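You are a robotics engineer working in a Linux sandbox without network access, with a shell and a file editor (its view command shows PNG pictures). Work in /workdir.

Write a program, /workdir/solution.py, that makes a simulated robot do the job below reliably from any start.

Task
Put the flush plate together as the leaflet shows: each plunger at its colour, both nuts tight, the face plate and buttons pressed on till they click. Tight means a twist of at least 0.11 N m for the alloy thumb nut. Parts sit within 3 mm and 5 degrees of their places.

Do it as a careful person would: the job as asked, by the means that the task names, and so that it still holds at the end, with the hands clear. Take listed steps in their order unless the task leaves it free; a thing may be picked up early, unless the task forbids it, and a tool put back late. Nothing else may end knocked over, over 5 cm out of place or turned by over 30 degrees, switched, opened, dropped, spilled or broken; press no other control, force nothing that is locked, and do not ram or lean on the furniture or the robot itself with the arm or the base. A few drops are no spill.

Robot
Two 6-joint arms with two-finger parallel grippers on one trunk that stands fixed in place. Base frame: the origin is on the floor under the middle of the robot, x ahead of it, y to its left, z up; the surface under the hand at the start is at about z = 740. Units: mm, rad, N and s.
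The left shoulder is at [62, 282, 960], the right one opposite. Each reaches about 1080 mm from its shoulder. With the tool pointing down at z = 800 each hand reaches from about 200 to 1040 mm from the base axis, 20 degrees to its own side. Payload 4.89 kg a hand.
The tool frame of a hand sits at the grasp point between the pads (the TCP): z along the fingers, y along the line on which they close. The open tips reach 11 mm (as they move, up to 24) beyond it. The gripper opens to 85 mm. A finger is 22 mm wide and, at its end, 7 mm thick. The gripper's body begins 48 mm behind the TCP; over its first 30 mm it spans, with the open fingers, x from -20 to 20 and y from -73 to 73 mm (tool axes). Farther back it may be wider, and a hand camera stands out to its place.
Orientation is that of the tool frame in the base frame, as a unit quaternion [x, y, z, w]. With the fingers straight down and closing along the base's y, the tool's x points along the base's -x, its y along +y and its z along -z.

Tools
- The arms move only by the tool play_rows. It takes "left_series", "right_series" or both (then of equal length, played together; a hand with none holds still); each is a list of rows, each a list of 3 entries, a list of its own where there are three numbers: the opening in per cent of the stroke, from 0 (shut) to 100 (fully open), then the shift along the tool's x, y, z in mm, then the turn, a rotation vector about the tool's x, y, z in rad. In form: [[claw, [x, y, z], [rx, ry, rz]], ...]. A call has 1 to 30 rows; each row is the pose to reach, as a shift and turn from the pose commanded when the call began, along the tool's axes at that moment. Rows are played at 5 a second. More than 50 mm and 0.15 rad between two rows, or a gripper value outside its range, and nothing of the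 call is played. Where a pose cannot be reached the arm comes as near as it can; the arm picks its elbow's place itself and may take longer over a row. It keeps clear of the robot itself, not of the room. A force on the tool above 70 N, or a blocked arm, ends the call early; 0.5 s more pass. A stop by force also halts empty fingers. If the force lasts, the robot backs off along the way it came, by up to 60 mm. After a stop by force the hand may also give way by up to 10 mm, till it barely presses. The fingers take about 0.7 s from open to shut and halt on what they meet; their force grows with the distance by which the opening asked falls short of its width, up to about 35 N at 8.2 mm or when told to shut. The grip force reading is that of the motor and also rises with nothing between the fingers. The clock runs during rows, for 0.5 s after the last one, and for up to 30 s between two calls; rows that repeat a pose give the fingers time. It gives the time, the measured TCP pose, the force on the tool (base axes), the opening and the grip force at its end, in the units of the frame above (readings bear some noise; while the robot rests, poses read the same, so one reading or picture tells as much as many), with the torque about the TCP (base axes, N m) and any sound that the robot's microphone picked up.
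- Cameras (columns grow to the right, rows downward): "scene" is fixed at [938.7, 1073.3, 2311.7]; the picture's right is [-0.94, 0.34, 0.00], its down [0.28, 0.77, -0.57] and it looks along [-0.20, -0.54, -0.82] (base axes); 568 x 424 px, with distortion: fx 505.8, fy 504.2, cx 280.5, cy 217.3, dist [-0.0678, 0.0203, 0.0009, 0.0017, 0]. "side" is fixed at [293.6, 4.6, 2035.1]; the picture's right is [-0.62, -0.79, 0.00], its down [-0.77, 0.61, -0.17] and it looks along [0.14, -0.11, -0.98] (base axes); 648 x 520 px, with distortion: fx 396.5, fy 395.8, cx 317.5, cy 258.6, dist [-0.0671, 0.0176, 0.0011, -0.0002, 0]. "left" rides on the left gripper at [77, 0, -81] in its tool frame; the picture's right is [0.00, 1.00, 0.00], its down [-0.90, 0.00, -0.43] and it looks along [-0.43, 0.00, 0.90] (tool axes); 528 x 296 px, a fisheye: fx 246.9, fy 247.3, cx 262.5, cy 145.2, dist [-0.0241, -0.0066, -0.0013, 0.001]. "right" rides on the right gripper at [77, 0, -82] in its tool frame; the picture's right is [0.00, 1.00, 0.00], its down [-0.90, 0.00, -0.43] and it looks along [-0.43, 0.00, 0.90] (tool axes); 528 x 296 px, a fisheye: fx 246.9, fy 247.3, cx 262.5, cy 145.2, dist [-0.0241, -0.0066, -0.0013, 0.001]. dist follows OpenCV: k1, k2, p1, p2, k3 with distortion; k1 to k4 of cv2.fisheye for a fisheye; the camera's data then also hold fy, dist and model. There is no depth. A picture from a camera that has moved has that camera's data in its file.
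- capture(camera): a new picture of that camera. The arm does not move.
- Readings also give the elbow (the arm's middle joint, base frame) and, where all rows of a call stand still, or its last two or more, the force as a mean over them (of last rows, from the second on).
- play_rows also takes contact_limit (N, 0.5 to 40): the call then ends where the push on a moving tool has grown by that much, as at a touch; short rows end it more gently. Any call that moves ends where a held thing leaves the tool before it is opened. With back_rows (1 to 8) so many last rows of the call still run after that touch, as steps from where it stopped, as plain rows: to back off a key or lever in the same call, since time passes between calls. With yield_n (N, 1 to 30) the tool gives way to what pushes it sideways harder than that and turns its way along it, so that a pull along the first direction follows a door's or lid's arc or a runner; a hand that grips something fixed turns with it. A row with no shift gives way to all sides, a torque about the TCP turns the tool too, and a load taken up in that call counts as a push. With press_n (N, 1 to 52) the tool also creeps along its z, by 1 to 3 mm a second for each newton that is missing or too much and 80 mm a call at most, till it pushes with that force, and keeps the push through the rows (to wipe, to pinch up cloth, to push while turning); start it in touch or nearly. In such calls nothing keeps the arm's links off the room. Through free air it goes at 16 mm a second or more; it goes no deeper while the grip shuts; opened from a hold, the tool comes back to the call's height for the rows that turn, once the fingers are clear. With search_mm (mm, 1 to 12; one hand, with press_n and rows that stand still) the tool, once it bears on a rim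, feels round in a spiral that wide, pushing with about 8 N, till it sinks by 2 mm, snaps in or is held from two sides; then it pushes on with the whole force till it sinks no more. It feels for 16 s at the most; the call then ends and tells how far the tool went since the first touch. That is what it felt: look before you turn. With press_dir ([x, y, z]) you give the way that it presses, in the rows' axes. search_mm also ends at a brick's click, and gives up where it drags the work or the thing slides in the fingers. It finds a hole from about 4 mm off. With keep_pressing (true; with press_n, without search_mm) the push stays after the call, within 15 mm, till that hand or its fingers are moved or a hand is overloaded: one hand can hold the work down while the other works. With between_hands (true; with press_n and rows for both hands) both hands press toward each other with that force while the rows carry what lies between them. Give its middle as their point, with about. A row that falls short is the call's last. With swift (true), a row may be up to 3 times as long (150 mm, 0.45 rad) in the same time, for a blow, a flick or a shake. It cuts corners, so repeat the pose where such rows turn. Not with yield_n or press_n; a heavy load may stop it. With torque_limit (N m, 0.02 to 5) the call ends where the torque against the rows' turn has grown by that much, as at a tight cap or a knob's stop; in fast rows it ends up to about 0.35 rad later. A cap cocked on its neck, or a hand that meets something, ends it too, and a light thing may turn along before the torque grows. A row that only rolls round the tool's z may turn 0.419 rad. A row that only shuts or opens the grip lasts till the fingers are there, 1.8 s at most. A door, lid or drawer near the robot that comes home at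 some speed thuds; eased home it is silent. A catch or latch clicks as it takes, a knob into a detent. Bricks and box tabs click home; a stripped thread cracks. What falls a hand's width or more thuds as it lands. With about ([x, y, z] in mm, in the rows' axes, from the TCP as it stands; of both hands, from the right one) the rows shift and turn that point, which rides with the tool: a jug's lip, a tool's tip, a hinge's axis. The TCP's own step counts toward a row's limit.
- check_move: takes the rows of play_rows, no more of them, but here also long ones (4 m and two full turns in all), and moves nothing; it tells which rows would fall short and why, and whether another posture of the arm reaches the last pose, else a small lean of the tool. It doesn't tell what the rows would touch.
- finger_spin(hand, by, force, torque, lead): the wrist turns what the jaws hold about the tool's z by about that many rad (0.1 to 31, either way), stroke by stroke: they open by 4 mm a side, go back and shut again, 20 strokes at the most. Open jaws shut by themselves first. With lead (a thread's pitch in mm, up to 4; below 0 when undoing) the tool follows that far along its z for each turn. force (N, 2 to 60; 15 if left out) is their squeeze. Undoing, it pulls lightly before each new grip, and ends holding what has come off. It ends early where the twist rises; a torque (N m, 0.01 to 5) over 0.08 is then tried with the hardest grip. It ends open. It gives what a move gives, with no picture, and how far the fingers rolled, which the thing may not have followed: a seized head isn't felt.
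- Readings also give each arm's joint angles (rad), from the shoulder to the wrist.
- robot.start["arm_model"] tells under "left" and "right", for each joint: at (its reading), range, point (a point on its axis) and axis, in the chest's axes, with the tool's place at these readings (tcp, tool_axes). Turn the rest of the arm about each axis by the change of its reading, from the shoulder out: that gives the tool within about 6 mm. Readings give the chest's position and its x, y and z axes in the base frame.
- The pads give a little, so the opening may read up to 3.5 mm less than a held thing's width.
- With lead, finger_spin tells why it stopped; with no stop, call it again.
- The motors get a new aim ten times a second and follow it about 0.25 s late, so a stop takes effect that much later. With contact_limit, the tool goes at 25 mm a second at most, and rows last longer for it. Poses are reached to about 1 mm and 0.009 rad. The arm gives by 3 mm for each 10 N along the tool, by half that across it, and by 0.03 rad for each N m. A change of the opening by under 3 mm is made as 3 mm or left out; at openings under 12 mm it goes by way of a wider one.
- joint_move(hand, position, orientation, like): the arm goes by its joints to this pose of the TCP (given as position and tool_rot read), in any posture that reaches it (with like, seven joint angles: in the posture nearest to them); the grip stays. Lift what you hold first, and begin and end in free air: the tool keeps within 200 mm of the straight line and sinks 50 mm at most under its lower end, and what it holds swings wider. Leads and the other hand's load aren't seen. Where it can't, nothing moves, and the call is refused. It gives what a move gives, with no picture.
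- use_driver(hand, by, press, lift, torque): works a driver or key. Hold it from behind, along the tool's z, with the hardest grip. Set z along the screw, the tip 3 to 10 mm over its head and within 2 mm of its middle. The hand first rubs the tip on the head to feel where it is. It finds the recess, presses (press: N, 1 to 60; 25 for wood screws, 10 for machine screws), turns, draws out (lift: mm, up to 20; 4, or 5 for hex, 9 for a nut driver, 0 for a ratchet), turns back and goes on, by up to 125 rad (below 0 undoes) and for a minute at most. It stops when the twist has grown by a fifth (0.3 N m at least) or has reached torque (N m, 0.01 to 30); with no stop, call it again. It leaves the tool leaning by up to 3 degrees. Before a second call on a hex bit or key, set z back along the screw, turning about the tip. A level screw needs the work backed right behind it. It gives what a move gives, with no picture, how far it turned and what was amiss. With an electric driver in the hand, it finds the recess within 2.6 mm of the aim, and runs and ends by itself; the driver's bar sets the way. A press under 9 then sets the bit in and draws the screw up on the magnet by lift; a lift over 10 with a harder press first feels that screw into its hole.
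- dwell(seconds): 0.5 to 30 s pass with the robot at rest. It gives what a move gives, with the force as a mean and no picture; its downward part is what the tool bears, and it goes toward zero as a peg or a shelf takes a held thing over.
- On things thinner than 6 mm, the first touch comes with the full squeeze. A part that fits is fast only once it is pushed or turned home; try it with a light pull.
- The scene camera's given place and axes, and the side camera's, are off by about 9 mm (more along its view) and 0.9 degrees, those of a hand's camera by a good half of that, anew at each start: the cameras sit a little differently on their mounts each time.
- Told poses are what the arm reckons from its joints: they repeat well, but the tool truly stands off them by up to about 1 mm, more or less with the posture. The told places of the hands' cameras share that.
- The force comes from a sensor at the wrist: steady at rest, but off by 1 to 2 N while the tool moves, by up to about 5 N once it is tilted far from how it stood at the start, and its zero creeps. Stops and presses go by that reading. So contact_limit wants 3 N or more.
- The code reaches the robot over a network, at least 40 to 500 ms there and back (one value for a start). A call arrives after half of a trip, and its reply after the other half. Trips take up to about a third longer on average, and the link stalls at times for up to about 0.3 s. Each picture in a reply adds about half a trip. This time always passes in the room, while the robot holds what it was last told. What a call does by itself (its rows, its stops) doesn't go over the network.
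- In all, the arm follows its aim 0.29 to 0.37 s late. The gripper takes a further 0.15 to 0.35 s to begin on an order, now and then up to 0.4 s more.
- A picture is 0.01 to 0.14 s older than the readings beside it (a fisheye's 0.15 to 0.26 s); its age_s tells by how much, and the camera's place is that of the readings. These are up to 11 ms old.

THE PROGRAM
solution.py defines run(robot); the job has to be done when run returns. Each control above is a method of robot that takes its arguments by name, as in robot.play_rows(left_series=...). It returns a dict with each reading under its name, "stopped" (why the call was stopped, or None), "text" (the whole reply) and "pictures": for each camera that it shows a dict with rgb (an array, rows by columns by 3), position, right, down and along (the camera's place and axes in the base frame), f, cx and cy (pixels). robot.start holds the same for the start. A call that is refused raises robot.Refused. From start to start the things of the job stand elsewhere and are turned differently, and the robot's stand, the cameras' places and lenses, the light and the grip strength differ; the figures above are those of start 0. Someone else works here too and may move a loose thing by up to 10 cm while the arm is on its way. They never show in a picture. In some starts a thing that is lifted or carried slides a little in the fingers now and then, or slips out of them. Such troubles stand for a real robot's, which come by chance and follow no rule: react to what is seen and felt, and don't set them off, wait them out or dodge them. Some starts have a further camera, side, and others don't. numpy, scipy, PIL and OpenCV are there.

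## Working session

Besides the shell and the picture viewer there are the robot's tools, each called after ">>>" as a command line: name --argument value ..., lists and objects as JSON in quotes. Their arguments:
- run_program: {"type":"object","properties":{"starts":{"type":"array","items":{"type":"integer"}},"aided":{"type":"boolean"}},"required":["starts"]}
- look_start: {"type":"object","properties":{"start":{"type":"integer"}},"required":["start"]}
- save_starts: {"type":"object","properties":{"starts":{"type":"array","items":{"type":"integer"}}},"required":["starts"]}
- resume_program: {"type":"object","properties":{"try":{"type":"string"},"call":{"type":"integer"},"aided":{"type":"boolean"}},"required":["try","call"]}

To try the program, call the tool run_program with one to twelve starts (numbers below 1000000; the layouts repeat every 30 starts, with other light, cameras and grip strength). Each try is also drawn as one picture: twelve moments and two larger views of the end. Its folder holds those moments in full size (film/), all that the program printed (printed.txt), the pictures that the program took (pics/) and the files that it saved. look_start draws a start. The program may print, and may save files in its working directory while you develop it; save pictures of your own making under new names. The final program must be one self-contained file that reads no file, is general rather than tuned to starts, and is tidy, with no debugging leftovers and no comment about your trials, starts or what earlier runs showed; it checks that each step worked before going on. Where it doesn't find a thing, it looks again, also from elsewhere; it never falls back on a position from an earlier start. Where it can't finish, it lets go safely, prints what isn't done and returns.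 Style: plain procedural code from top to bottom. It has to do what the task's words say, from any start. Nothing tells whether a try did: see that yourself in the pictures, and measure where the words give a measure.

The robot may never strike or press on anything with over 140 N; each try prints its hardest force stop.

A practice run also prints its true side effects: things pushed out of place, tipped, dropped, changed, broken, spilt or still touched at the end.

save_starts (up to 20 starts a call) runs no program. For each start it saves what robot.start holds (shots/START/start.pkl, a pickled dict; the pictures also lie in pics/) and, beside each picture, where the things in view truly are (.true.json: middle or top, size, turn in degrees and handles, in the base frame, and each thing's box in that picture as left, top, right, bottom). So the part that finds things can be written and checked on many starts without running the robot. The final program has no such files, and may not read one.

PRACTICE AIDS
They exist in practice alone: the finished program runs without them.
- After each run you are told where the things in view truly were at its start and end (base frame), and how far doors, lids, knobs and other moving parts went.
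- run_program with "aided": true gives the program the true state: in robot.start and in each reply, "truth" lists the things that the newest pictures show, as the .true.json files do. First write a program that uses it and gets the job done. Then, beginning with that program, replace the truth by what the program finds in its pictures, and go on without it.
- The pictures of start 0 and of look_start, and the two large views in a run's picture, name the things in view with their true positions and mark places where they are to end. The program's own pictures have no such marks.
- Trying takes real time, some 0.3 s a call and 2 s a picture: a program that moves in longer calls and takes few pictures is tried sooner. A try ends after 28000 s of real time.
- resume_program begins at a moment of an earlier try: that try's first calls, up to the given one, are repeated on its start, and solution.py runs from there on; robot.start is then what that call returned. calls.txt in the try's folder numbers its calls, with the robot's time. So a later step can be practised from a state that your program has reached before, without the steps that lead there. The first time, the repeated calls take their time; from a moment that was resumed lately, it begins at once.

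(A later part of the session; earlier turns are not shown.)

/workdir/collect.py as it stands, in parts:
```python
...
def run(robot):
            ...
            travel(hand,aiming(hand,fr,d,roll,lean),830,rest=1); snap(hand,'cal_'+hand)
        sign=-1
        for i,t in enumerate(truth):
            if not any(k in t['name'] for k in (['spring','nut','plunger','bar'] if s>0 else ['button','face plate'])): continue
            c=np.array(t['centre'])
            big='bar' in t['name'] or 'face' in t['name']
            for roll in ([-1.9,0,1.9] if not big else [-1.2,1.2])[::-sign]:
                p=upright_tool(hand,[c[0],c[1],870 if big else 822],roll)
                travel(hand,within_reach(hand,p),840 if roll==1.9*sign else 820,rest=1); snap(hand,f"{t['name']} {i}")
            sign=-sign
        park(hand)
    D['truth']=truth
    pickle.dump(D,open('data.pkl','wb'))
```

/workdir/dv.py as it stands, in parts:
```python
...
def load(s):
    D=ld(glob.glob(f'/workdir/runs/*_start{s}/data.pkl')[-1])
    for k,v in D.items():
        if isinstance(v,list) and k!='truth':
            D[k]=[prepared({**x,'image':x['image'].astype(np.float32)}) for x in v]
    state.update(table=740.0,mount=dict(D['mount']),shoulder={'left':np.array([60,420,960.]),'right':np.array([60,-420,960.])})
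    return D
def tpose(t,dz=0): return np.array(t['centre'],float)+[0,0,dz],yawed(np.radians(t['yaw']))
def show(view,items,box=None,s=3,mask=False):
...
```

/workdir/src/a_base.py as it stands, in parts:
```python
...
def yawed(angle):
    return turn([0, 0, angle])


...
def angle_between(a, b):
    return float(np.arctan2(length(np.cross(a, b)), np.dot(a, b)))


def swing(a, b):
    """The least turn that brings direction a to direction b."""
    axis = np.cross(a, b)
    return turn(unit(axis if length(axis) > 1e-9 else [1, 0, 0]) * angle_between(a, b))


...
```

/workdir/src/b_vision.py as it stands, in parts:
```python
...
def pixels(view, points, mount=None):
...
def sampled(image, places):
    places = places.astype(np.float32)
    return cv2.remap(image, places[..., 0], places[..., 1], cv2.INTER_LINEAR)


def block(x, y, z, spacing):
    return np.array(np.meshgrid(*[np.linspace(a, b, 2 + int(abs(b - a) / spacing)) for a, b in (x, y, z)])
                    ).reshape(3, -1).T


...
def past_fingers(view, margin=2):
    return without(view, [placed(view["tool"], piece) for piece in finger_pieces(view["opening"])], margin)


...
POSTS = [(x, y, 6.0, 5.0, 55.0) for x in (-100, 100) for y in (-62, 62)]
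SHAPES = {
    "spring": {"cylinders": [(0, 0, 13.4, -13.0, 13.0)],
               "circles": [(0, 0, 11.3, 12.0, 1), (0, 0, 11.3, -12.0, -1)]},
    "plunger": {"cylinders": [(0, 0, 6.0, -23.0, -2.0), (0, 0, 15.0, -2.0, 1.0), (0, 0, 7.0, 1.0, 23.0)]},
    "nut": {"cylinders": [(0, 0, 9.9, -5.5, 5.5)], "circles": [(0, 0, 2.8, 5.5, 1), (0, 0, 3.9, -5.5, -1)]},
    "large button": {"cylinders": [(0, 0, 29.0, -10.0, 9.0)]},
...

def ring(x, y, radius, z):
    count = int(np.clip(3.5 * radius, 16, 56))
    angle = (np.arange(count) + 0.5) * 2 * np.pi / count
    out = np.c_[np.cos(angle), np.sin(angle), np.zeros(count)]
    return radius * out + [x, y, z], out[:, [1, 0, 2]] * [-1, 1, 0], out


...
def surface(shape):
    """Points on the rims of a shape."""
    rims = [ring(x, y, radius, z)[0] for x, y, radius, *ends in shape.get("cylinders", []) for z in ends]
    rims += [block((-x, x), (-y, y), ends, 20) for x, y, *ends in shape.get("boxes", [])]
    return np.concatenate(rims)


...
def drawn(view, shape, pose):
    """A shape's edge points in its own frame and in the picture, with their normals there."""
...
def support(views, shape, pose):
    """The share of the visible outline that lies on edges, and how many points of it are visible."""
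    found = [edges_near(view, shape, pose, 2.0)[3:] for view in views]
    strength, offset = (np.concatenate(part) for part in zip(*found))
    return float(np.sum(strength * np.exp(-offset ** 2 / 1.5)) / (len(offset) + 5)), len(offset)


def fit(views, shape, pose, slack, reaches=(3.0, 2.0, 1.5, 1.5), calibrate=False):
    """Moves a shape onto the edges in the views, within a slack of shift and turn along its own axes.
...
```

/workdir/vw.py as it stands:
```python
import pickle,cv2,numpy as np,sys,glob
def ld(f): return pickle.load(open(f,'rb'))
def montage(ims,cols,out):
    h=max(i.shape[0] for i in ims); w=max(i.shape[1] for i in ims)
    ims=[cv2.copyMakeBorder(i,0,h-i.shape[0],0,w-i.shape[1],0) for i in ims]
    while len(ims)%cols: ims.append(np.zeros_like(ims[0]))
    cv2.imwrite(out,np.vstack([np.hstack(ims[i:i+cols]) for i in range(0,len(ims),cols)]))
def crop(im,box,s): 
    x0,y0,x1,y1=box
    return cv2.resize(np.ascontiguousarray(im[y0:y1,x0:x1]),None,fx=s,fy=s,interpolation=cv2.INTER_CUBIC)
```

View /workdir/v/a.png

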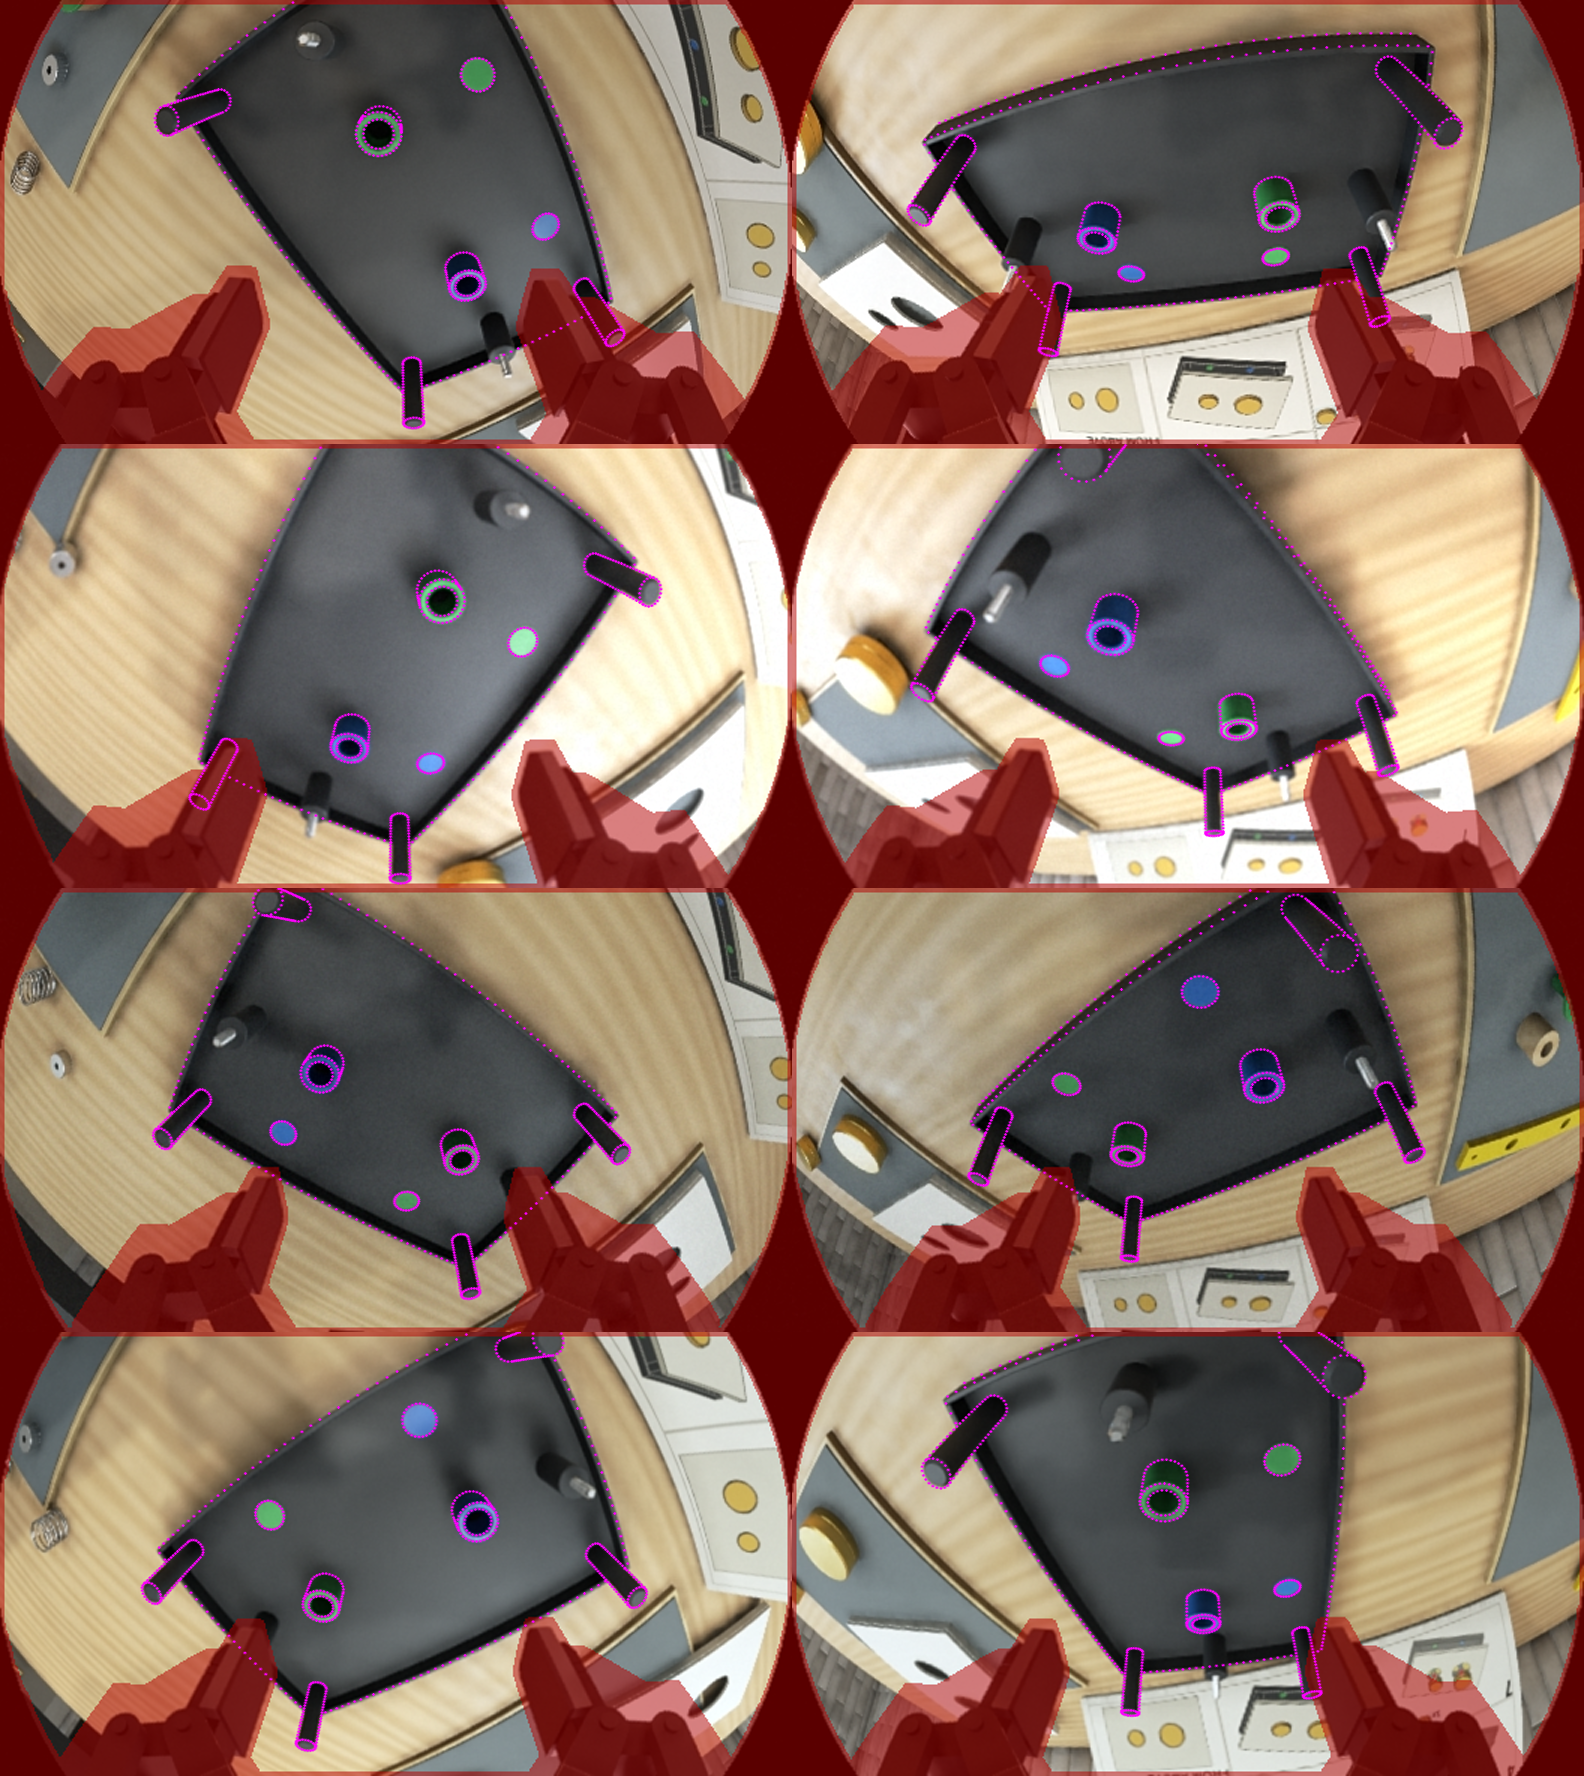

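```bash
cd /workdir && cat >> src/b_vision.py <<'E'


def edge_maps(view, blur):
    """For eight directions, how surely an edge runs across that direction at each pixel."""
    image = cv2.GaussianBlur(view["image"], (0, 0), 0.6)
    level = np.linalg.norm(image, axis=2) + 100
    dx, dy = (cv2.Sobel(image, cv2.CV_32F, *order, scale=1 / 8) for order in ((1, 0), (0, 1)))
    slopes = [np.linalg.norm(np.cos(a) * dx + np.sin(a) * dy, axis=2) / level for a in np.arange(8) * np.pi / 8]
    maps = []
    for k in range(8):
        excess = np.maximum(slopes[k] - 1.3 * slopes[k - 4], 0) ** 2
        sure = np.where(view["clear"] > 0, excess / (excess + 0.03 ** 2), 0.15).astype(np.float32)
        maps.append(cv2.GaussianBlur(sure, (0, 0), blur))
    return np.array(maps)


def directions(spacing, most_tilt):
    """Straight up and rings of tilted directions about it."""
    found = []
    for tilt in np.arange(0, most_tilt + 1e-6, spacing):
        count = max(1, int(round(2 * np.pi * np.sin(tilt) / spacing)))
        found += [yawed(2 * np.pi * k / count) @ [np.sin(tilt), 0, np.cos(tilt)] for k in range(count)]
    return found


def best_shift(views, maps, shape, pose, shifts):
    """The shift of the pose that lays its outline best on edges, and how well."""
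    total = np.zeros(len(shifts))
    for view, sure in zip(views, maps):
        _, places, normals = drawn(view, shape, pose)
        every = 1 + len(places) // 70
        places, normals = places[::every], normals[::every]
        moved = pixels(view, pose[0] + shifts) - pixels(view, pose[0])
        column, line = (np.clip(places[:, k] + moved[:, k, None] + 0.5, 0, sure.shape[2 - k] - 1).astype(int)
                        for k in range(2))
        heading = np.round(np.arctan2(normals[:, 1], normals[:, 0]) * 8 / np.pi).astype(int) % 8
        total += sure[heading, line, column].mean(axis=1)
    return total.max() / len(views), (pose[0] + shifts[total.argmax()], pose[1])


def standing_height(shape, rotation):
    """How high a shape's middle is above what it rests on."""
    return -float(np.min(surface(shape) @ rotation[2]))
E
cat >> dv.py <<'E'
def calibrated(s):
    D=load(s); t=D['truth'][0]
    for h in SIDE:
        pose=tpose(t,-27); V=D['cal_'+h]
        for reaches in ((14,12,9,6),(4,3),(2,1.5,1.5)):
            pose=fit([past_fingers(v,8 if reaches[0]>10 else 2) for v in V],SHAPES['frame'],pose,[10,10,3,0,0,0.05],reaches,calibrate=True)
        D['frame_'+h]=pose
    return D
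def kind_of(name):
    for k,n in (('spring','spring'),('plunger','plunger'),('nut','nut'),('large','large button'),('small','small button'),('bar','bar'),('face','plate'),('board','board'),('frame','frame')):
        if k in name: return n
def tilt_of(pose): return np.degrees(angle_between(pose[1][:,2],UP))
E
cat > t6.py <<'E'
from dv import *
ims=[]; rng=np.random.default_rng(0)
for s in (61,63,69,76):
    D=calibrated(s)
    for i,t in enumerate(D['truth']):
        k=kind_of(t['name'])
        if k in('bar','plate','board','frame'): continue
        V=[past_fingers(v) for v in D[f"{t['name']} {i}"]]; shape=SHAPES[k]; t0=time.time()
        step=2.0 if 'button' in k else 1.2
        maps=[edge_maps(v,step) for v in V]
        c=np.array(t['centre'])+rng.uniform(-4,4,3)
        res=[]
        for a in directions(np.pi/14,{'plunger':2.1,'nut':np.pi}.get(k,np.pi/2)):
            R=swing(UP,a); p=np.array([c[0],c[1],740+standing_height(shape,R)])
            res.append(best_shift(V,maps,shape,(p,R),block((-8,8),(-8,8),(0,9),1.4*step)))
        res.sort(key=lambda r:-r[0]); t1=time.time()
        fits=[]
        for sc,pose in res[:6]:
            pose=fit(V,shape,pose,[3,3,3,0.2,0.2,0]); fits.append((support(V,shape,pose)[0],sc,pose))
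        fits.sort(key=lambda r:-r[0]); su,sc,pose=fits[0]
        print(s,t['name'],t['tilt'],'err',pose[0]-t['centre'],'tilt',round(tilt_of(pose)),'sup',round(su,2),'sc',round(sc,2),[(round(f[0],2),round(tilt_of(f[2]))) for f in fits[1:]],round(t1-t0,1),round(time.time()-t1,1))
        if t['tilt'] or su<0.6: ims+=[show(v,[(shape,pose)],48,2.7) for v in V]
montage(ims,6,'v/a.png')
E
python3 t6.py
```

```text
61 return spring 90 err [ 0.24 -0.84 -2.19] tilt 86 sup 0.42 sc 0.27 [(0.39, 1), (0.35, 94), (0.34, 56), (0.32, 58), (0.32, 13)] 1.0 0.1
61 blue plunger 0 err [ 0.06 -0.8   0.46] tilt 0 sup 0.65 sc 0.39 [(0.64, 0), (0.57, 3), (0.56, 3), (0.55, 3), (0.55, 3)] 1.7 0.2
61 return spring 90 err [-0.11  0.68 -0.75] tilt 94 sup 0.39 sc 0.25 [(0.36, 85), (0.35, 50), (0.34, 60), (0.33, 94), (0.33, 86)] 0.8 0.1
61 green plunger 0 err [ 0.18 -0.63  0.89] tilt 0 sup 0.65 sc 0.45 [(0.6, 2), (0.58, 3), (0.54, 5), (0.53, 5), (0.42, 9)] 1.6 0.2
61 alloy thumb nut 0 err [ 0.06 -0.58  1.34] tilt 1 sup 0.74 sc 0.5 [(0.74, 1), (0.74, 1), (0.74, 1), (0.6, 179), (0.6, 179)] 1.4 0.1
61 large flush button 0 err [-0.65 -0.34 -0.31] tilt 1 sup 0.55 sc 0.4 [(0.48, 2), (0.48, 5), (0.45, 5), (0.45, 5), (0.43, 6)] 0.7 0.1
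61 alloy thumb nut 0 err [ 0.05 -0.5   1.23] tilt 1 sup 0.75 sc 0.57 [(0.75, 1), (0.75, 1), (0.75, 1), (0.75, 1), (0.75, 1)] 1.4 0.1
61 small flush button 0 err [-0.75 -0.17 -0.15] tilt 0 sup 0.62 sc 0.52 [(0.58, 2), (0.55, 2), (0.54, 7), (0.43, 9), (0.41, 9)] 0.6 0.1
63 return spring 0 err [-2.07 -5.25  5.38] tilt 17 sup 0.38 sc 0.27 [(0.36, 16), (0.36, 1), (0.34, 16), (0.33, 53), (0.33, 16)] 0.9 0.1
63 blue plunger 0 err [ 0.04 -0.63 -0.44] tilt 0 sup 0.61 sc 0.53 [(0.58, 3), (0.57, 3), (0.56, 3), (0.56, 3), (0.52, 4)] 1.7 0.2
63 return spring 0 err [ 1.06 -0.58 -1.1 ] tilt 7 sup 0.5 sc 0.51 [(0.49, 8), (0.46, 11), (0.45, 11), (0.44, 11), (0.42, 13)] 0.8 0.1
63 green plunger 0 err [ 0.03 -0.68  0.36] tilt 2 sup 0.5 sc 0.44 [(0.49, 2), (0.49, 2), (0.48, 3), (0.44, 4), (0.41, 8)] 1.4 0.2
63 alloy thumb nut 29 err [ 2.01 -4.65  3.51] tilt 58 sup 0.26 sc 0.16 [(0.22, 61), (0.22, 65), (0.21, 118), (0.21, 117), (0.2, 132)] 1.2 0.1
63 large flush button 0 err [0.74 0.73 0.41] tilt 5 sup 0.49 sc 0.43 [(0.48, 3), (0.47, 5), (0.42, 5), (0.42, 8), (0.25, 10)] 0.6 0.1
63 alloy thumb nut 41 err [-0.59 -0.93  0.69] tilt 34 sup 0.58 sc 0.34 [(0.58, 33), (0.58, 34), (0.57, 34), (0.45, 147), (0.42, 148)] 1.2 0.1
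63 small flush button 24 err [ 0.07 -0.08 -0.15] tilt 23 sup 0.6 sc 0.43 [(0.53, 29), (0.48, 20), (0.46, 14), (0.46, 23), (0.46, 26)] 0.6 0.1
69 return spring 0 err [5.25 1.12 2.67] tilt 15 sup 0.39 sc 0.24 [(0.37, 1), (0.37, 13), (0.36, 16), (0.34, 15), (0.34, 24)] 0.8 0.1
69 blue plunger 110 err [ 0.32 -0.44 -0.41] tilt 111 sup 0.63 sc 0.36 [(0.63, 111), (0.63, 111), (0.51, 70), (0.5, 70), (0.5, 70)] 1.2 0.1
69 return spring 0 err [ 2.05 -0.23 -0.79] tilt 1 sup 0.51 sc 0.38 [(0.45, 93), (0.45, 87), (0.42, 17), (0.41, 15), (0.4, 13)] 0.6 0.1
69 green plunger 0 err [-0.2  -0.34 -0.81] tilt 1 sup 0.57 sc 0.46 [(0.54, 3), (0.54, 3), (0.53, 4), (0.52, 5), (0.51, 5)] 1.1 0.1
69 alloy thumb nut 0 err [ 0.06 -0.2   0.03] tilt 1 sup 0.77 sc 0.59 [(0.77, 1), (0.77, 1), (0.77, 1), (0.77, 1), (0.61, 179)] 0.8 0.1
69 large flush button 0 err [0.5  1.07 0.87] tilt 0 sup 0.52 sc 0.52 [(0.48, 4), (0.48, 4), (0.47, 5), (0.46, 5), (0.43, 6)] 0.4 0.1
69 alloy thumb nut 0 err [ 0.03 -0.52 -0.01] tilt 2 sup 0.73 sc 0.44 [(0.73, 1), (0.73, 2), (0.73, 1), (0.73, 1), (0.58, 178)] 0.9 0.1
69 small flush button 19 err [0.65 0.72 0.76] tilt 18 sup 0.55 sc 0.31 [(0.55, 18), (0.55, 18), (0.48, 23), (0.46, 23), (0.35, 13)] 0.4 0.1
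76 return spring 24 err [-2.06  1.28 -3.22] tilt 15 sup 0.46 sc 0.34 [(0.45, 13), (0.44, 14), (0.42, 1), (0.42, 11), (0.41, 26)] 0.7 0.1
76 blue plunger 0 err [ 0.06 -0.08 -0.69] tilt 0 sup 0.65 sc 0.56 [(0.63, 2), (0.63, 2), (0.63, 2), (0.62, 2), (0.57, 3)] 1.1 0.1
76 return spring 0 err [5.54 0.26 4.13] tilt 17 sup 0.4 sc 0.29 [(0.39, 15), (0.38, 18), (0.38, 1), (0.36, 28), (0.34, 15)] 0.7 0.1
76 green plunger 0 err [ -6.48  -7.55 -11.74] tilt 117 sup 0.08 sc 0.04 [(0.08, 63), (0.07, 117), (0.05, 50), (0.05, 53), (0.04, 54)] 1.5 0.2
76 alloy thumb nut 90 err [-0.33  0.25 -0.29] tilt 92 sup 0.53 sc 0.31 [(0.5, 90), (0.48, 88), (0.47, 89), (0.47, 84), (0.44, 98)] 1.5 0.1
76 large flush button 0 err [ 0.58 -0.47 -0.15] tilt 5 sup 0.54 sc 0.55 [(0.54, 5), (0.51, 5), (0.51, 5), (0.49, 4), (0.3, 8)] 0.7 0.1
76 alloy thumb nut 0 err [-0.26 -0.14  0.35] tilt 2 sup 0.77 sc 0.63 [(0.77, 1), (0.77, 1), (0.77, 1), (0.77, 1), (0.6, 178)] 1.5 0.1
76 small flush button 20 err [ 0.27 -0.12  1.55] tilt 24 sup 0.45 sc 0.37 [(0.44, 22), (0.42, 19), (0.41, 23), (0.4, 17), (0.38, 4)] 0.7 0.1
```

View /workdir/v/a.png

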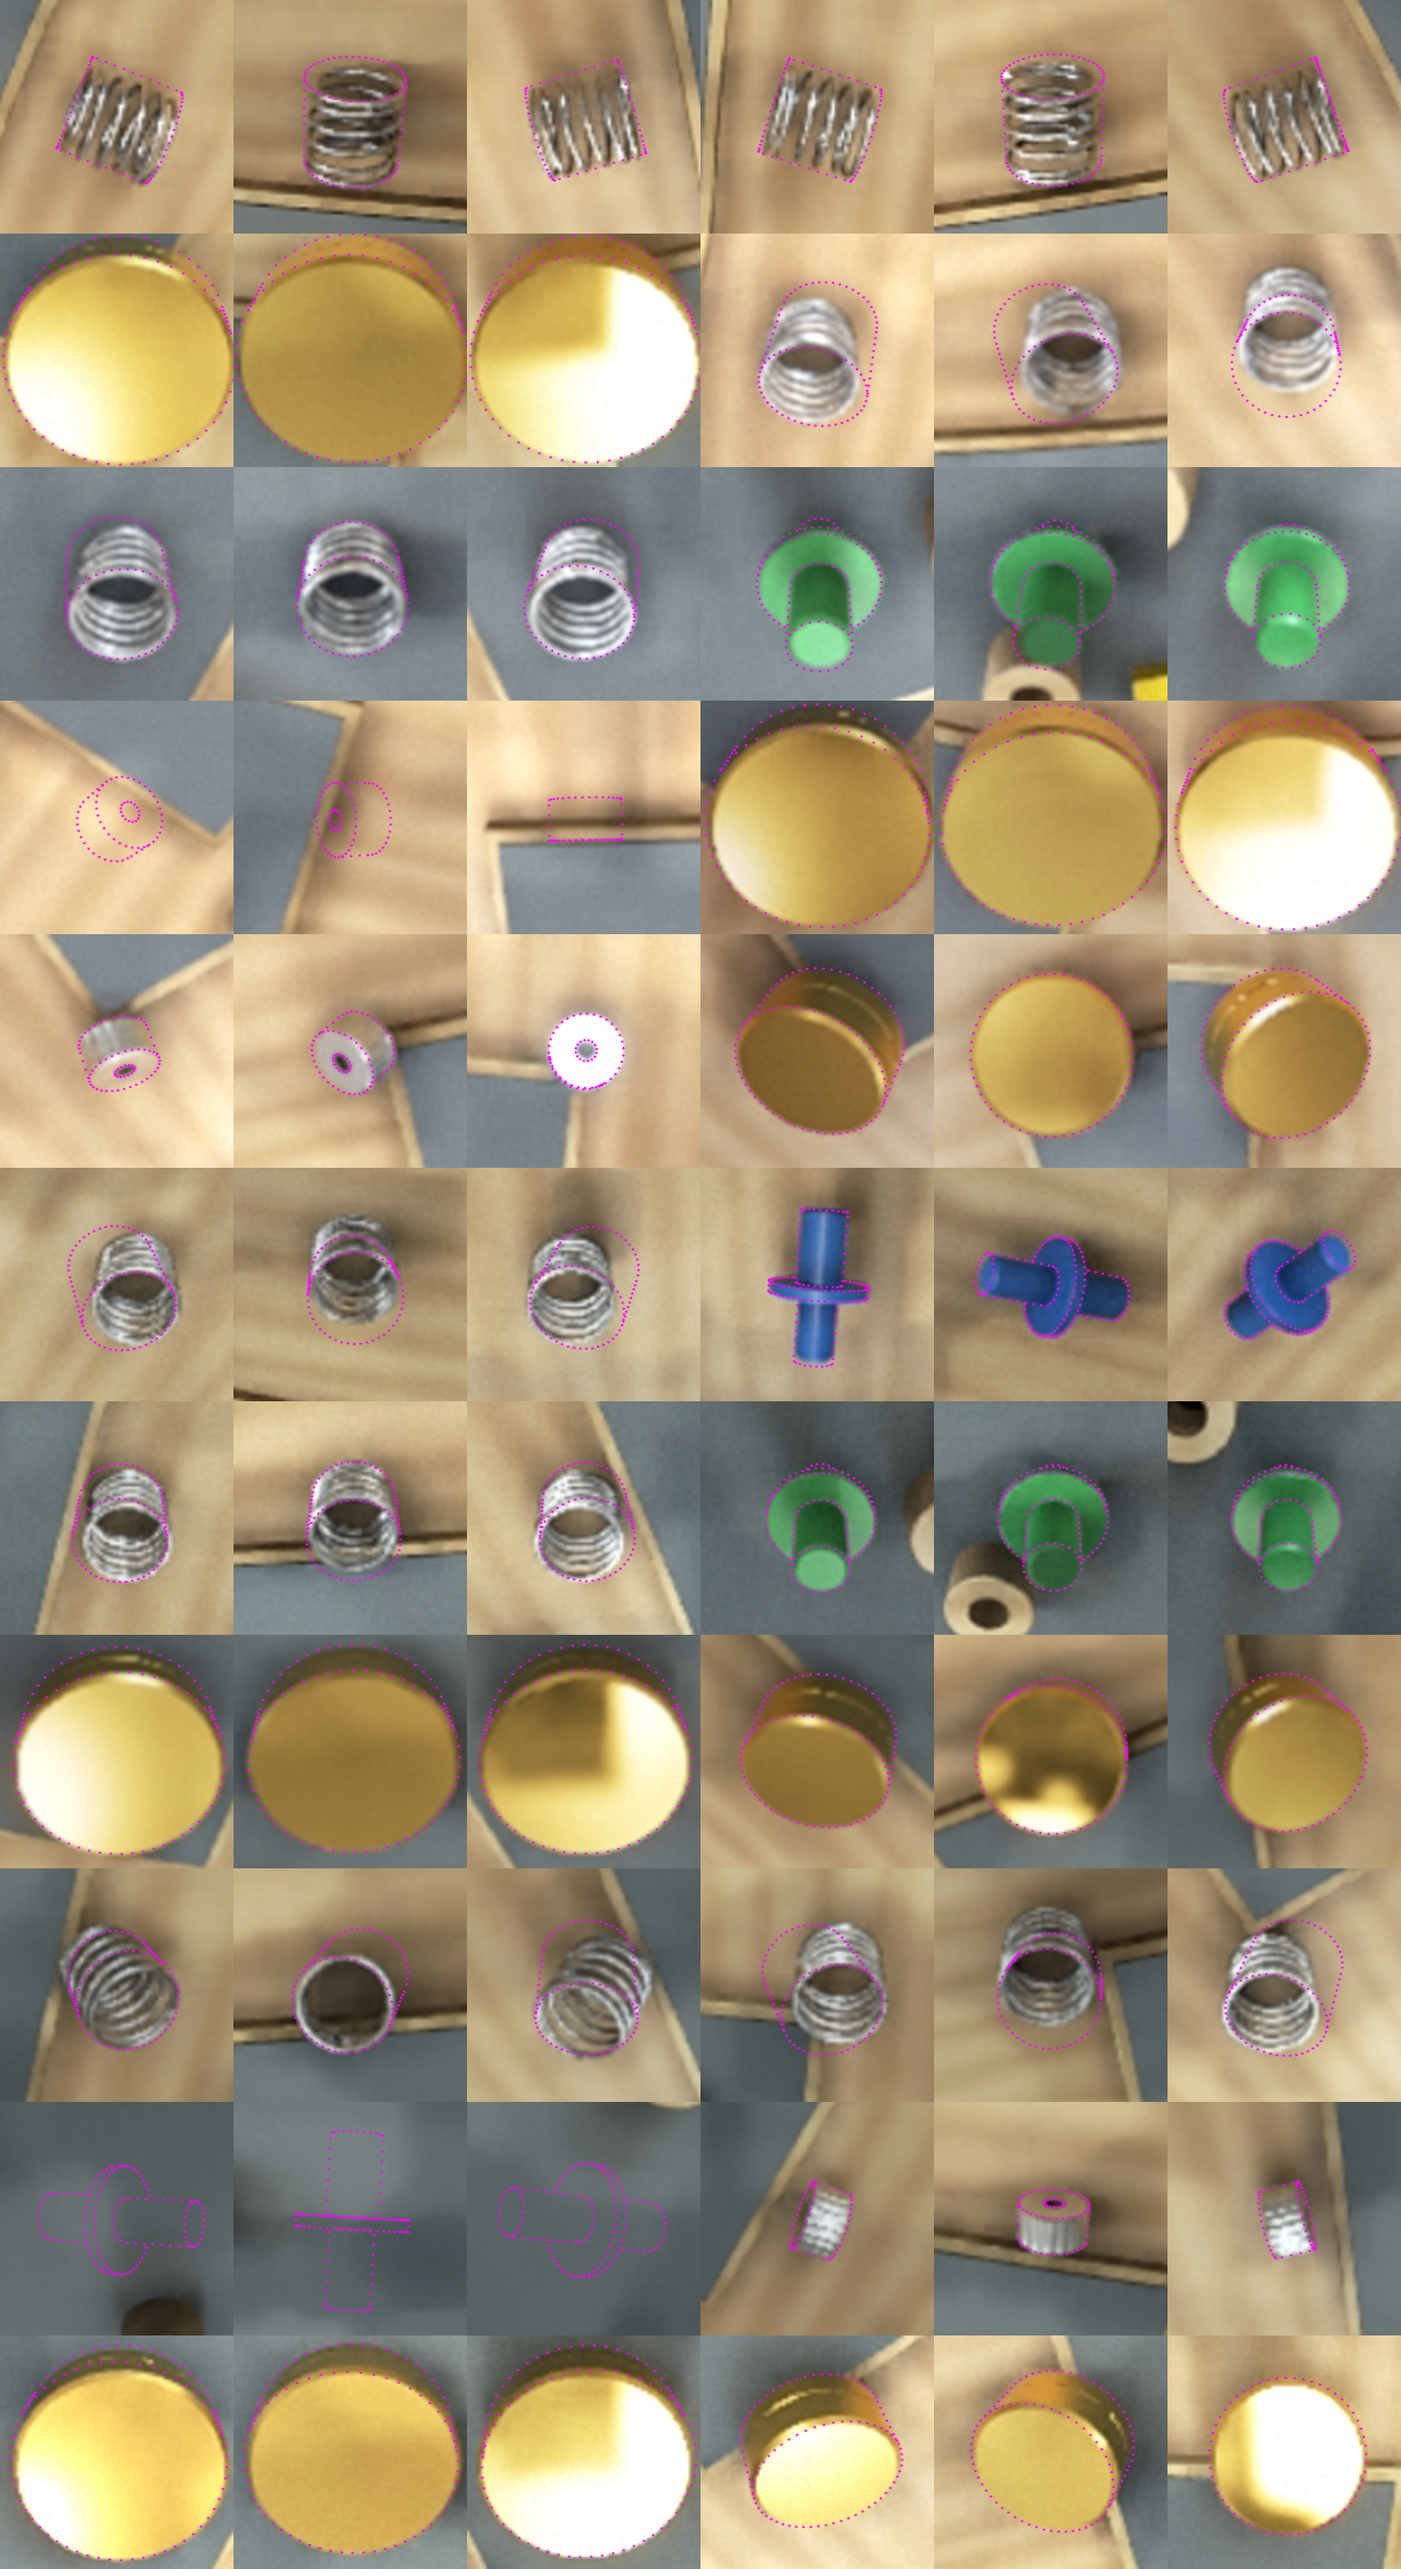

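```bash
cd /workdir && cat > t7.py <<'E'
from dv import *
# unwrap the upright parts: mean gradient picture on planes, using the known poses
S={s:None for s in (61,63,69,76)}
cases={}
for s in S:
    D=calibrated(s); m=dict(state['mount'])
    for i,t in enumerate(D['truth']):
        k=kind_of(t['name'])
        if k in('bar','plate','board','frame') or (s,i) in ((63,7),(76,5)): continue
        if t['tilt']: continue
        h='left' if 'button' not in k else 'right'
        off=D['frame_'+h][0][2]-740
        cases.setdefault(k,[]).append((m,[past_fingers(v) for v in D[f"{t['name']} {i}"]],np.array(t['centre'])+[0,-0.4 if h=='left' else 0,off]))
for k in ('spring','large button','small button','nut','plunger'):
    r0={'spring':13,'large button':28,'small button':20,'nut':10,'plunger':10}[k]
    rs=np.arange(r0-8,r0+6,0.25); zs=np.arange(-26,26,0.25) if k=='plunger' else np.arange(-17,17,0.25)
    acc=np.zeros((2,len(zs),len(rs)))
    for m,V,c in cases[k]:
        state['mount']=m
        for v in V:
            im=cv2.GaussianBlur(v['image'],(0,0),0.5); dx,dy=(cv2.Sobel(im,cv2.CV_32F,*o,scale=1/8) for o in ((1,0),(0,1)))
            e=eye(v)[0]-c; a0=np.arctan2(e[1],e[0])
            for j,ang in enumerate((a0+np.linspace(-1.4,1.4,20),a0+np.linspace(-np.pi,np.pi,40))):
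              for iz,z in enumerate(zs):
                P=c+np.stack([np.outer(rs,np.cos(ang)),np.outer(rs,np.sin(ang)),np.full((len(rs),len(ang)),z)],-1)
                T=np.stack([-np.sin(ang),np.cos(ang),0*ang],-1)
                uv=pixels(v,P); t=pixels(v,P+0.1*T)-uv; t/=np.linalg.norm(t,axis=-1,keepdims=True)
                g=np.linalg.norm(sampled(dx,uv)*t[...,1:]-sampled(dy,uv)*t[...,:1],axis=-1)
                acc[j,iz]+=np.sqrt(g).mean(1)
    out=[]
    for j in range(2):
        a=acc[j]; mx=(a==ndimage.maximum_filter(a,7))
        pk=sorted([(round(a[i,l]/a.max(),2),rs[l],zs[i]) for i,l in zip(*np.nonzero(mx))],reverse=True)[:7]
        print(k,'near half' if j==0 else 'full',[(float(a),float(b),float(c)) for a,b,c in pk])
E
python3 t7.py
```

```text
spring near half [(1.0, 10.75, 12.75), (0.99, 9.75, 10.25), (0.82, 5.0, 0.5), (0.77, 11.75, -11.5), (0.69, 12.75, 12.75), (0.63, 12.25, 8.75), (0.63, 12.0, 6.75)]
spring full [(1.0, 11.0, 13.5), (0.95, 11.75, 15.25), (0.93, 10.0, 10.75), (0.92, 12.0, -11.0), (0.86, 7.25, 4.75), (0.85, 5.5, 1.5), (0.82, 12.75, 13.0)]
large button near half [(1.0, 27.5, 11.0), (0.94, 27.75, 6.25), (0.67, 28.5, -8.5), (0.67, 28.0, -10.75), (0.37, 33.0, -6.0), (0.37, 33.0, -7.5), (0.37, 32.75, -9.25)]
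large button full [(1.0, 27.5, 11.5), (0.4, 24.0, -7.5), (0.39, 22.25, -12.75), (0.39, 21.5, -15.0), (0.39, 21.0, -16.5), (0.34, 31.5, -13.25), (0.34, 31.25, -14.5)]
small button near half [(1.0, 19.75, 6.0), (0.95, 20.25, 12.75), (0.8, 12.5, -16.5), (0.65, 20.0, -12.0), (0.35, 24.5, -8.25), (0.34, 25.75, -2.5), (0.25, 14.25, 16.75)]
small button full [(1.0, 20.75, 9.5), (0.46, 21.0, -8.75), (0.43, 19.25, -15.0), (0.23, 13.75, 9.25), (0.23, 12.75, 5.25), (0.23, 12.5, 12.5), (0.23, 12.0, 7.75)]
nut near half [(1.0, 2.5, 7.0), (0.84, 9.75, 6.25), (0.56, 2.0, 14.75), (0.41, 7.0, 16.75), (0.32, 10.0, -3.5), (0.23, 13.0, -8.75), (0.23, 9.75, -16.75)]
nut full [(1.0, 2.5, 7.25), (0.81, 9.75, 6.75), (0.56, 7.0, -1.5), (0.53, 5.75, 14.5), (0.51, 4.75, -6.5), (0.42, 3.75, 16.75), (0.41, 9.0, -5.25)]
plunger near half [(1.0, 15.0, 1.0), (0.9, 5.75, 24.25), (0.82, 6.75, 2.5), (0.81, 7.0, 23.25), (0.81, 4.5, 19.0), (0.81, 2.0, 18.0), (0.79, 3.0, -26.0)]
plunger full [(1.0, 6.0, 24.75), (0.95, 7.0, 23.0), (0.89, 15.0, 1.25), (0.77, 7.5, 4.25), (0.69, 2.0, 14.0), (0.62, 6.0, -20.75), (0.59, 12.75, 14.5)]
```

```bash
cd /workdir && cat > t8.py <<'E'
from dv import *
cases={}
for s in (61,63,69,76):
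    D=calibrated(s); m=dict(state['mount'])
    for h in SIDE: cases.setdefault('frame',[]).append((m,[past_fingers(v) for v in D['cal_'+h]],D['frame_'+h]))
    for i,t in enumerate(D['truth']):
        k=kind_of(t['name'])
        if k in('board','frame') or (s,i) in ((63,7),(76,5)) or t['tilt']: continue
        cases.setdefault(k,[]).append((m,[past_fingers(v) for v in D[f"{t['name']} {i}"]],tpose(t,0.5 if k=='nut' else 0)))
def tune(k,make,x,slack,step=0.4,cal=False):
    def ev(x,verbose=False):
        sh=make(*x); tot=[]; err=[]
        for m,V,pose in cases[k]:
            state['mount']=dict(m); p=fit(V,sh,pose,slack,(2,1.5,1.5),calibrate=cal); tot.append(support(V,sh,p)[0]); err.append(p[0]-pose[0])
        if verbose: print(k,np.round(x,2).tolist(),round(np.mean(tot),3),'err',np.mean(err,0),np.std(err,0))
        return np.mean(tot)
    x=np.array(x,float); best=ev(x,True)
    for st in (step,step,step/2,step/2):
        for i in range(len(x)):
            for d in (st,-st):
                y=x.copy(); y[i]+=d; e=ev(y)
                if e>best+1e-4: best,x=e,y; break
    ev(x,True)
sl=[2,2,0.7,0,0,0]
k=sys.argv[1]
if k=='a':
  tune('spring',lambda r,a,b,ri,zi:{'cylinders':[(0,0,r,a,b)],'circles':[(0,0,ri,b,1)]},[12.75,-12.5,12.5,10.75,12.5],sl)
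  tune('large button',lambda r,a,b:{'cylinders':[(0,0,r,a,b)]},[28.3,-10,9.5],sl)
  tune('small button',lambda r,a,b:{'cylinders':[(0,0,r,a,b)]},[20.3,-10,9.5],sl)
  tune('nut',lambda r,a,b,h:{'cylinders':[(0,0,r,a,b)],'circles':[(0,0,h,b,1)]},[9.9,-5.5,5.5,2.7],sl,0.2)
  tune('plunger',lambda r,a,b,ru,t:{'cylinders':[(0,0,6,-23,a),(0,0,r,a,b),(0,0,ru,b,t)]},[15,-2,1,7,23],sl)
  tune('bar',lambda x,y,a,b,r1,r2:{'boxes':[(x,y,a,b)],'circles':[(-92,0,r1,b,1),(92,0,r1,b,1),(-45,0,r2,b,1),(45,0,r2,b,1)]},[104,16,-4,4,3.1,7.6],[2,2,.7,0,0,.03])
  tune('plate',lambda x,y,a,b,r1,r2:{'boxes':[(x,y,a,b)],'circles':[(-45,0,r1,b,1),(45,0,r2,b,1)]},[122,82.5,1,6,29.7,21.7],[2,2,.7,0,0,.03])
else:
  tune('frame',lambda x,y,h,pt,pr,sr,st,si,dy,dz,dr:{'boxes':[(x,y,0,h)],'cylinders':[(a,b,pr,5,pt) for a in(-100,100) for b in(-62,62)]+[(a,0,sr,5,st) for a in(-45,45)],'circles':[(a,dy,dr,dz,1) for a in(-45,45)]+[(a,0,si,st,1) for a in(-45,45)]},[116,77,15,55,6,9.7,23,6.5,-52,6,8],[2,2,2,0,0,.03],0.4,True)
E
(OMP_NUM_THREADS=1 python3 t8.py a > /tmp/a.txt &  OMP_NUM_THREADS=1 python3 t8.py b > /tmp/b.txt; wait); cat /tmp/a.txt /tmp/b.txt
```

```text
spring [12.75, -12.5, 12.5, 10.75, 12.5] 0.582 err [-0.08 -0.4  -0.24] [0.18 0.13 0.23]
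spring [12.75, -11.3, 11.3, 11.15, 12.5] 0.638 err [-0.03 -0.43  0.94] [0.17 0.14 0.3 ]
large button [28.3, -10.0, 9.5] 0.547 err [-0.2   0.27  0.31] [0.14 0.44 0.54]
large button [28.7, -9.4, 8.7] 0.598 err [-0.08  0.19  0.49] [0.34 0.53 0.45]
small button [20.3, -10.0, 9.5] 0.548 err [-0.6   0.16 -0.17] [0. 0. 0.]
small button [20.7, -9.2, 9.1] 0.676 err [-0.82 -0.24 -0.29] [0. 0. 0.]
nut [9.9, -5.5, 5.5, 2.7] 0.752 err [-0.06 -0.44  0.1 ] [0.11 0.16 0.52]
nut [9.8, -5.6, 5.5, 2.6] 0.761 err [-0.05 -0.42  0.14] [0.12 0.16 0.53]
plunger [15.0, -2.0, 1.0, 7.0, 23.0] 0.605 err [ 0.02 -0.5  -0.15] [0.1  0.21 0.62]
plunger [15.0, -1.0, 1.0, 6.8, 22.4] 0.631 err [ 0.04 -0.51  0.04] [0.11 0.23 0.59]
bar [104.0, 16.0, -4.0, 4.0, 3.1, 7.6] 0.802 err [-0.1  -0.43  0.06] [0.15 0.32 0.74]
bar [104.0, 16.0, -3.0, 3.2, 2.9, 7.6] 0.816 err [-0.09 -0.46  0.76] [0.15 0.34 0.75]
plate [122.0, 82.5, 1.0, 6.0, 29.7, 21.7] 0.886 err [ 0.06 -0.15  0.59] [0.39 0.46 0.39]
plate [122.0, 82.5, 1.0, 5.6, 29.5, 21.5] 0.899 err [ 0.03 -0.18  0.99] [0.39 0.47 0.39]
frame [116.0, 77.0, 15.0, 55.0, 6.0, 9.7, 23.0, 6.5, -52.0, 6.0, 8.0] 0.741 err [-0. -0. -0.] [0. 0. 0.]
frame [116.0, 76.8, 15.8, 54.2, 5.8, 9.7, 22.0, 6.5, -52.0, 5.0, 8.0] 0.793 err [-0.    0.02  0.29] [0.03 0.04 0.15]
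```

```bash
cd /workdir && python3 - <<'E'
s=open('src/b_vision.py').read()
a=s.index('POSTS ='); b=s.index('def ring(')
s=s[:a]+'''POSTS = [(x, y, 5.9, 4.0, 54.5) for x in (-100, 100) for y in (-62, 62)]
SHAPES = {
    "spring": {"cylinders": [(0, 0, 12.75, -12.0, 12.0)],
               "circles": [(0, 0, 11.0, 12.6, 1), (0, 0, 11.0, -12.6, -1)]},
    "plunger": {"cylinders": [(0, 0, 6.0, -23.0, -1.6), (0, 0, 15.0, -1.6, 1.0), (0, 0, 6.9, 1.0, 22.5)]},
    "nut": {"cylinders": [(0, 0, 9.8, -5.5, 5.5)], "circles": [(0, 0, 2.6, 5.5, 1), (0, 0, 3.8, -5.5, -1)]},
    "large button": {"cylinders": [(0, 0, 28.7, -9.5, 9.1)]},
    "small button": {"cylinders": [(0, 0, 20.7, -9.5, 9.1)]},
    "holder": {"cylinders": [(0, 0, 14.0, -10.0, 10.0)], "circles": [(0, 0, 6.7, 10.0, 1)]},
    "bar": {"boxes": [(104.0, 16.0, -3.7, 3.8)],
            "circles": [(x, 0, r, 3.8, 1) for x, r in ((-92, 2.9), (-45, 7.6), (45, 7.6), (92, 2.9))]},
    "plate": {"boxes": [(122.0, 82.5, 1.5, 6.0)], "circles": [(-45, 0, 29.5, 6.0, 1), (45, 0, 21.5, 6.0, 1)]},
    "board": {"boxes": [(132.0, 147.0, 8.9, 9.0)]},
    "frame": {"boxes": [(116.0, 76.9, 0.0, 16.0)],
              "cylinders": POSTS + [(x, 0, 9.7, 4.0, 22.0) for x in (-45, 45)],
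              "circles": [(x, -52, 8.0, 5.0, 1) for x in (-45, 45)] + [(x, 0, 6.5, 22.0, 1) for x in (-45, 45)]},
}


'''+s[b:]
open('src/b_vision.py','w').write(s)
E
sed -i "s/if t\['tilt'\] or su<0.6:/if k=='spring':/" t6.py; python3 t6.py | grep -E "spring|button"
```

```text
61 return spring 90 err [ 0.73 -0.18  0.33] tilt 90 sup 0.57 sc 0.36 [(0.57, 90), (0.54, 86), (0.5, 79), (0.45, 80), (0.42, 89)] 0.8 0.1
61 return spring 90 err [ 0.42 -0.01 -0.08] tilt 87 sup 0.54 sc 0.3 [(0.54, 94), (0.48, 87), (0.48, 80), (0.43, 94), (0.35, 76)] 0.8 0.1
61 large flush button 0 err [-0.68 -0.35 -0.79] tilt 1 sup 0.57 sc 0.39 [(0.56, 2), (0.51, 4), (0.5, 4), (0.48, 5), (0.32, 10)] 1.0 0.2
61 small flush button 0 err [-0.85 -0.22 -0.59] tilt 1 sup 0.66 sc 0.49 [(0.66, 1), (0.65, 2), (0.61, 5), (0.49, 6), (0.48, 7)] 0.9 0.2
63 return spring 0 err [ 0.43 -0.67  0.22] tilt 2 sup 0.54 sc 0.39 [(0.5, 9), (0.44, 11), (0.44, 10), (0.44, 13), (0.38, 13)] 0.7 0.1
63 return spring 0 err [ 0.35 -0.6   0.11] tilt 1 sup 0.66 sc 0.51 [(0.51, 14), (0.5, 13), (0.5, 12), (0.47, 12), (0.47, 12)] 1.0 0.1
63 large flush button 0 err [-0.05 -0.12  0.39] tilt 3 sup 0.58 sc 0.4 [(0.57, 3), (0.53, 5), (0.52, 5), (0.52, 4), (0.35, 8)] 0.6 0.1
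63 small flush button 24 err [ 0.21  0.   -0.2 ] tilt 22 sup 0.62 sc 0.37 [(0.62, 23), (0.61, 22), (0.54, 28), (0.52, 23), (0.5, 18)] 0.7 0.1
69 return spring 0 err [ 0.29  0.17 -0.74] tilt 2 sup 0.61 sc 0.42 [(0.55, 12), (0.54, 10), (0.52, 8), (0.5, 9), (0.49, 11)] 0.7 0.1
69 return spring 0 err [-0.36 -0.14 -0.62] tilt 1 sup 0.65 sc 0.47 [(0.58, 9), (0.57, 7), (0.57, 11), (0.55, 11), (0.53, 10)] 1.0 0.2
69 large flush button 0 err [0.07 0.99 1.01] tilt 3 sup 0.6 sc 0.46 [(0.6, 3), (0.6, 2), (0.59, 2), (0.51, 3), (0.5, 4)] 0.5 0.1
69 small flush button 19 err [0.72 0.55 0.48] tilt 18 sup 0.56 sc 0.32 [(0.56, 18), (0.54, 22), (0.54, 22), (0.51, 23), (0.34, 24)] 0.5 0.1
76 return spring 24 err [-0.53 -0.63 -0.39] tilt 22 sup 0.66 sc 0.46 [(0.6, 16), (0.58, 12), (0.55, 6), (0.53, 12), (0.49, 26)] 0.8 0.1
76 return spring 0 err [ 0.31 -0.26 -0.3 ] tilt 2 sup 0.65 sc 0.48 [(0.63, 4), (0.59, 6), (0.54, 9), (0.52, 13), (0.49, 10)] 1.0 0.2
76 large flush button 0 err [-0.1  -0.03 -0.31] tilt 0 sup 0.66 sc 0.49 [(0.66, 0), (0.6, 4), (0.4, 7), (0.38, 4), (0.35, 6)] 0.6 0.1
76 small flush button 20 err [0.5  0.26 0.56] tilt 19 sup 0.53 sc 0.36 [(0.53, 21), (0.52, 19), (0.51, 22), (0.5, 21), (0.4, 4)] 0.6 0.1
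```

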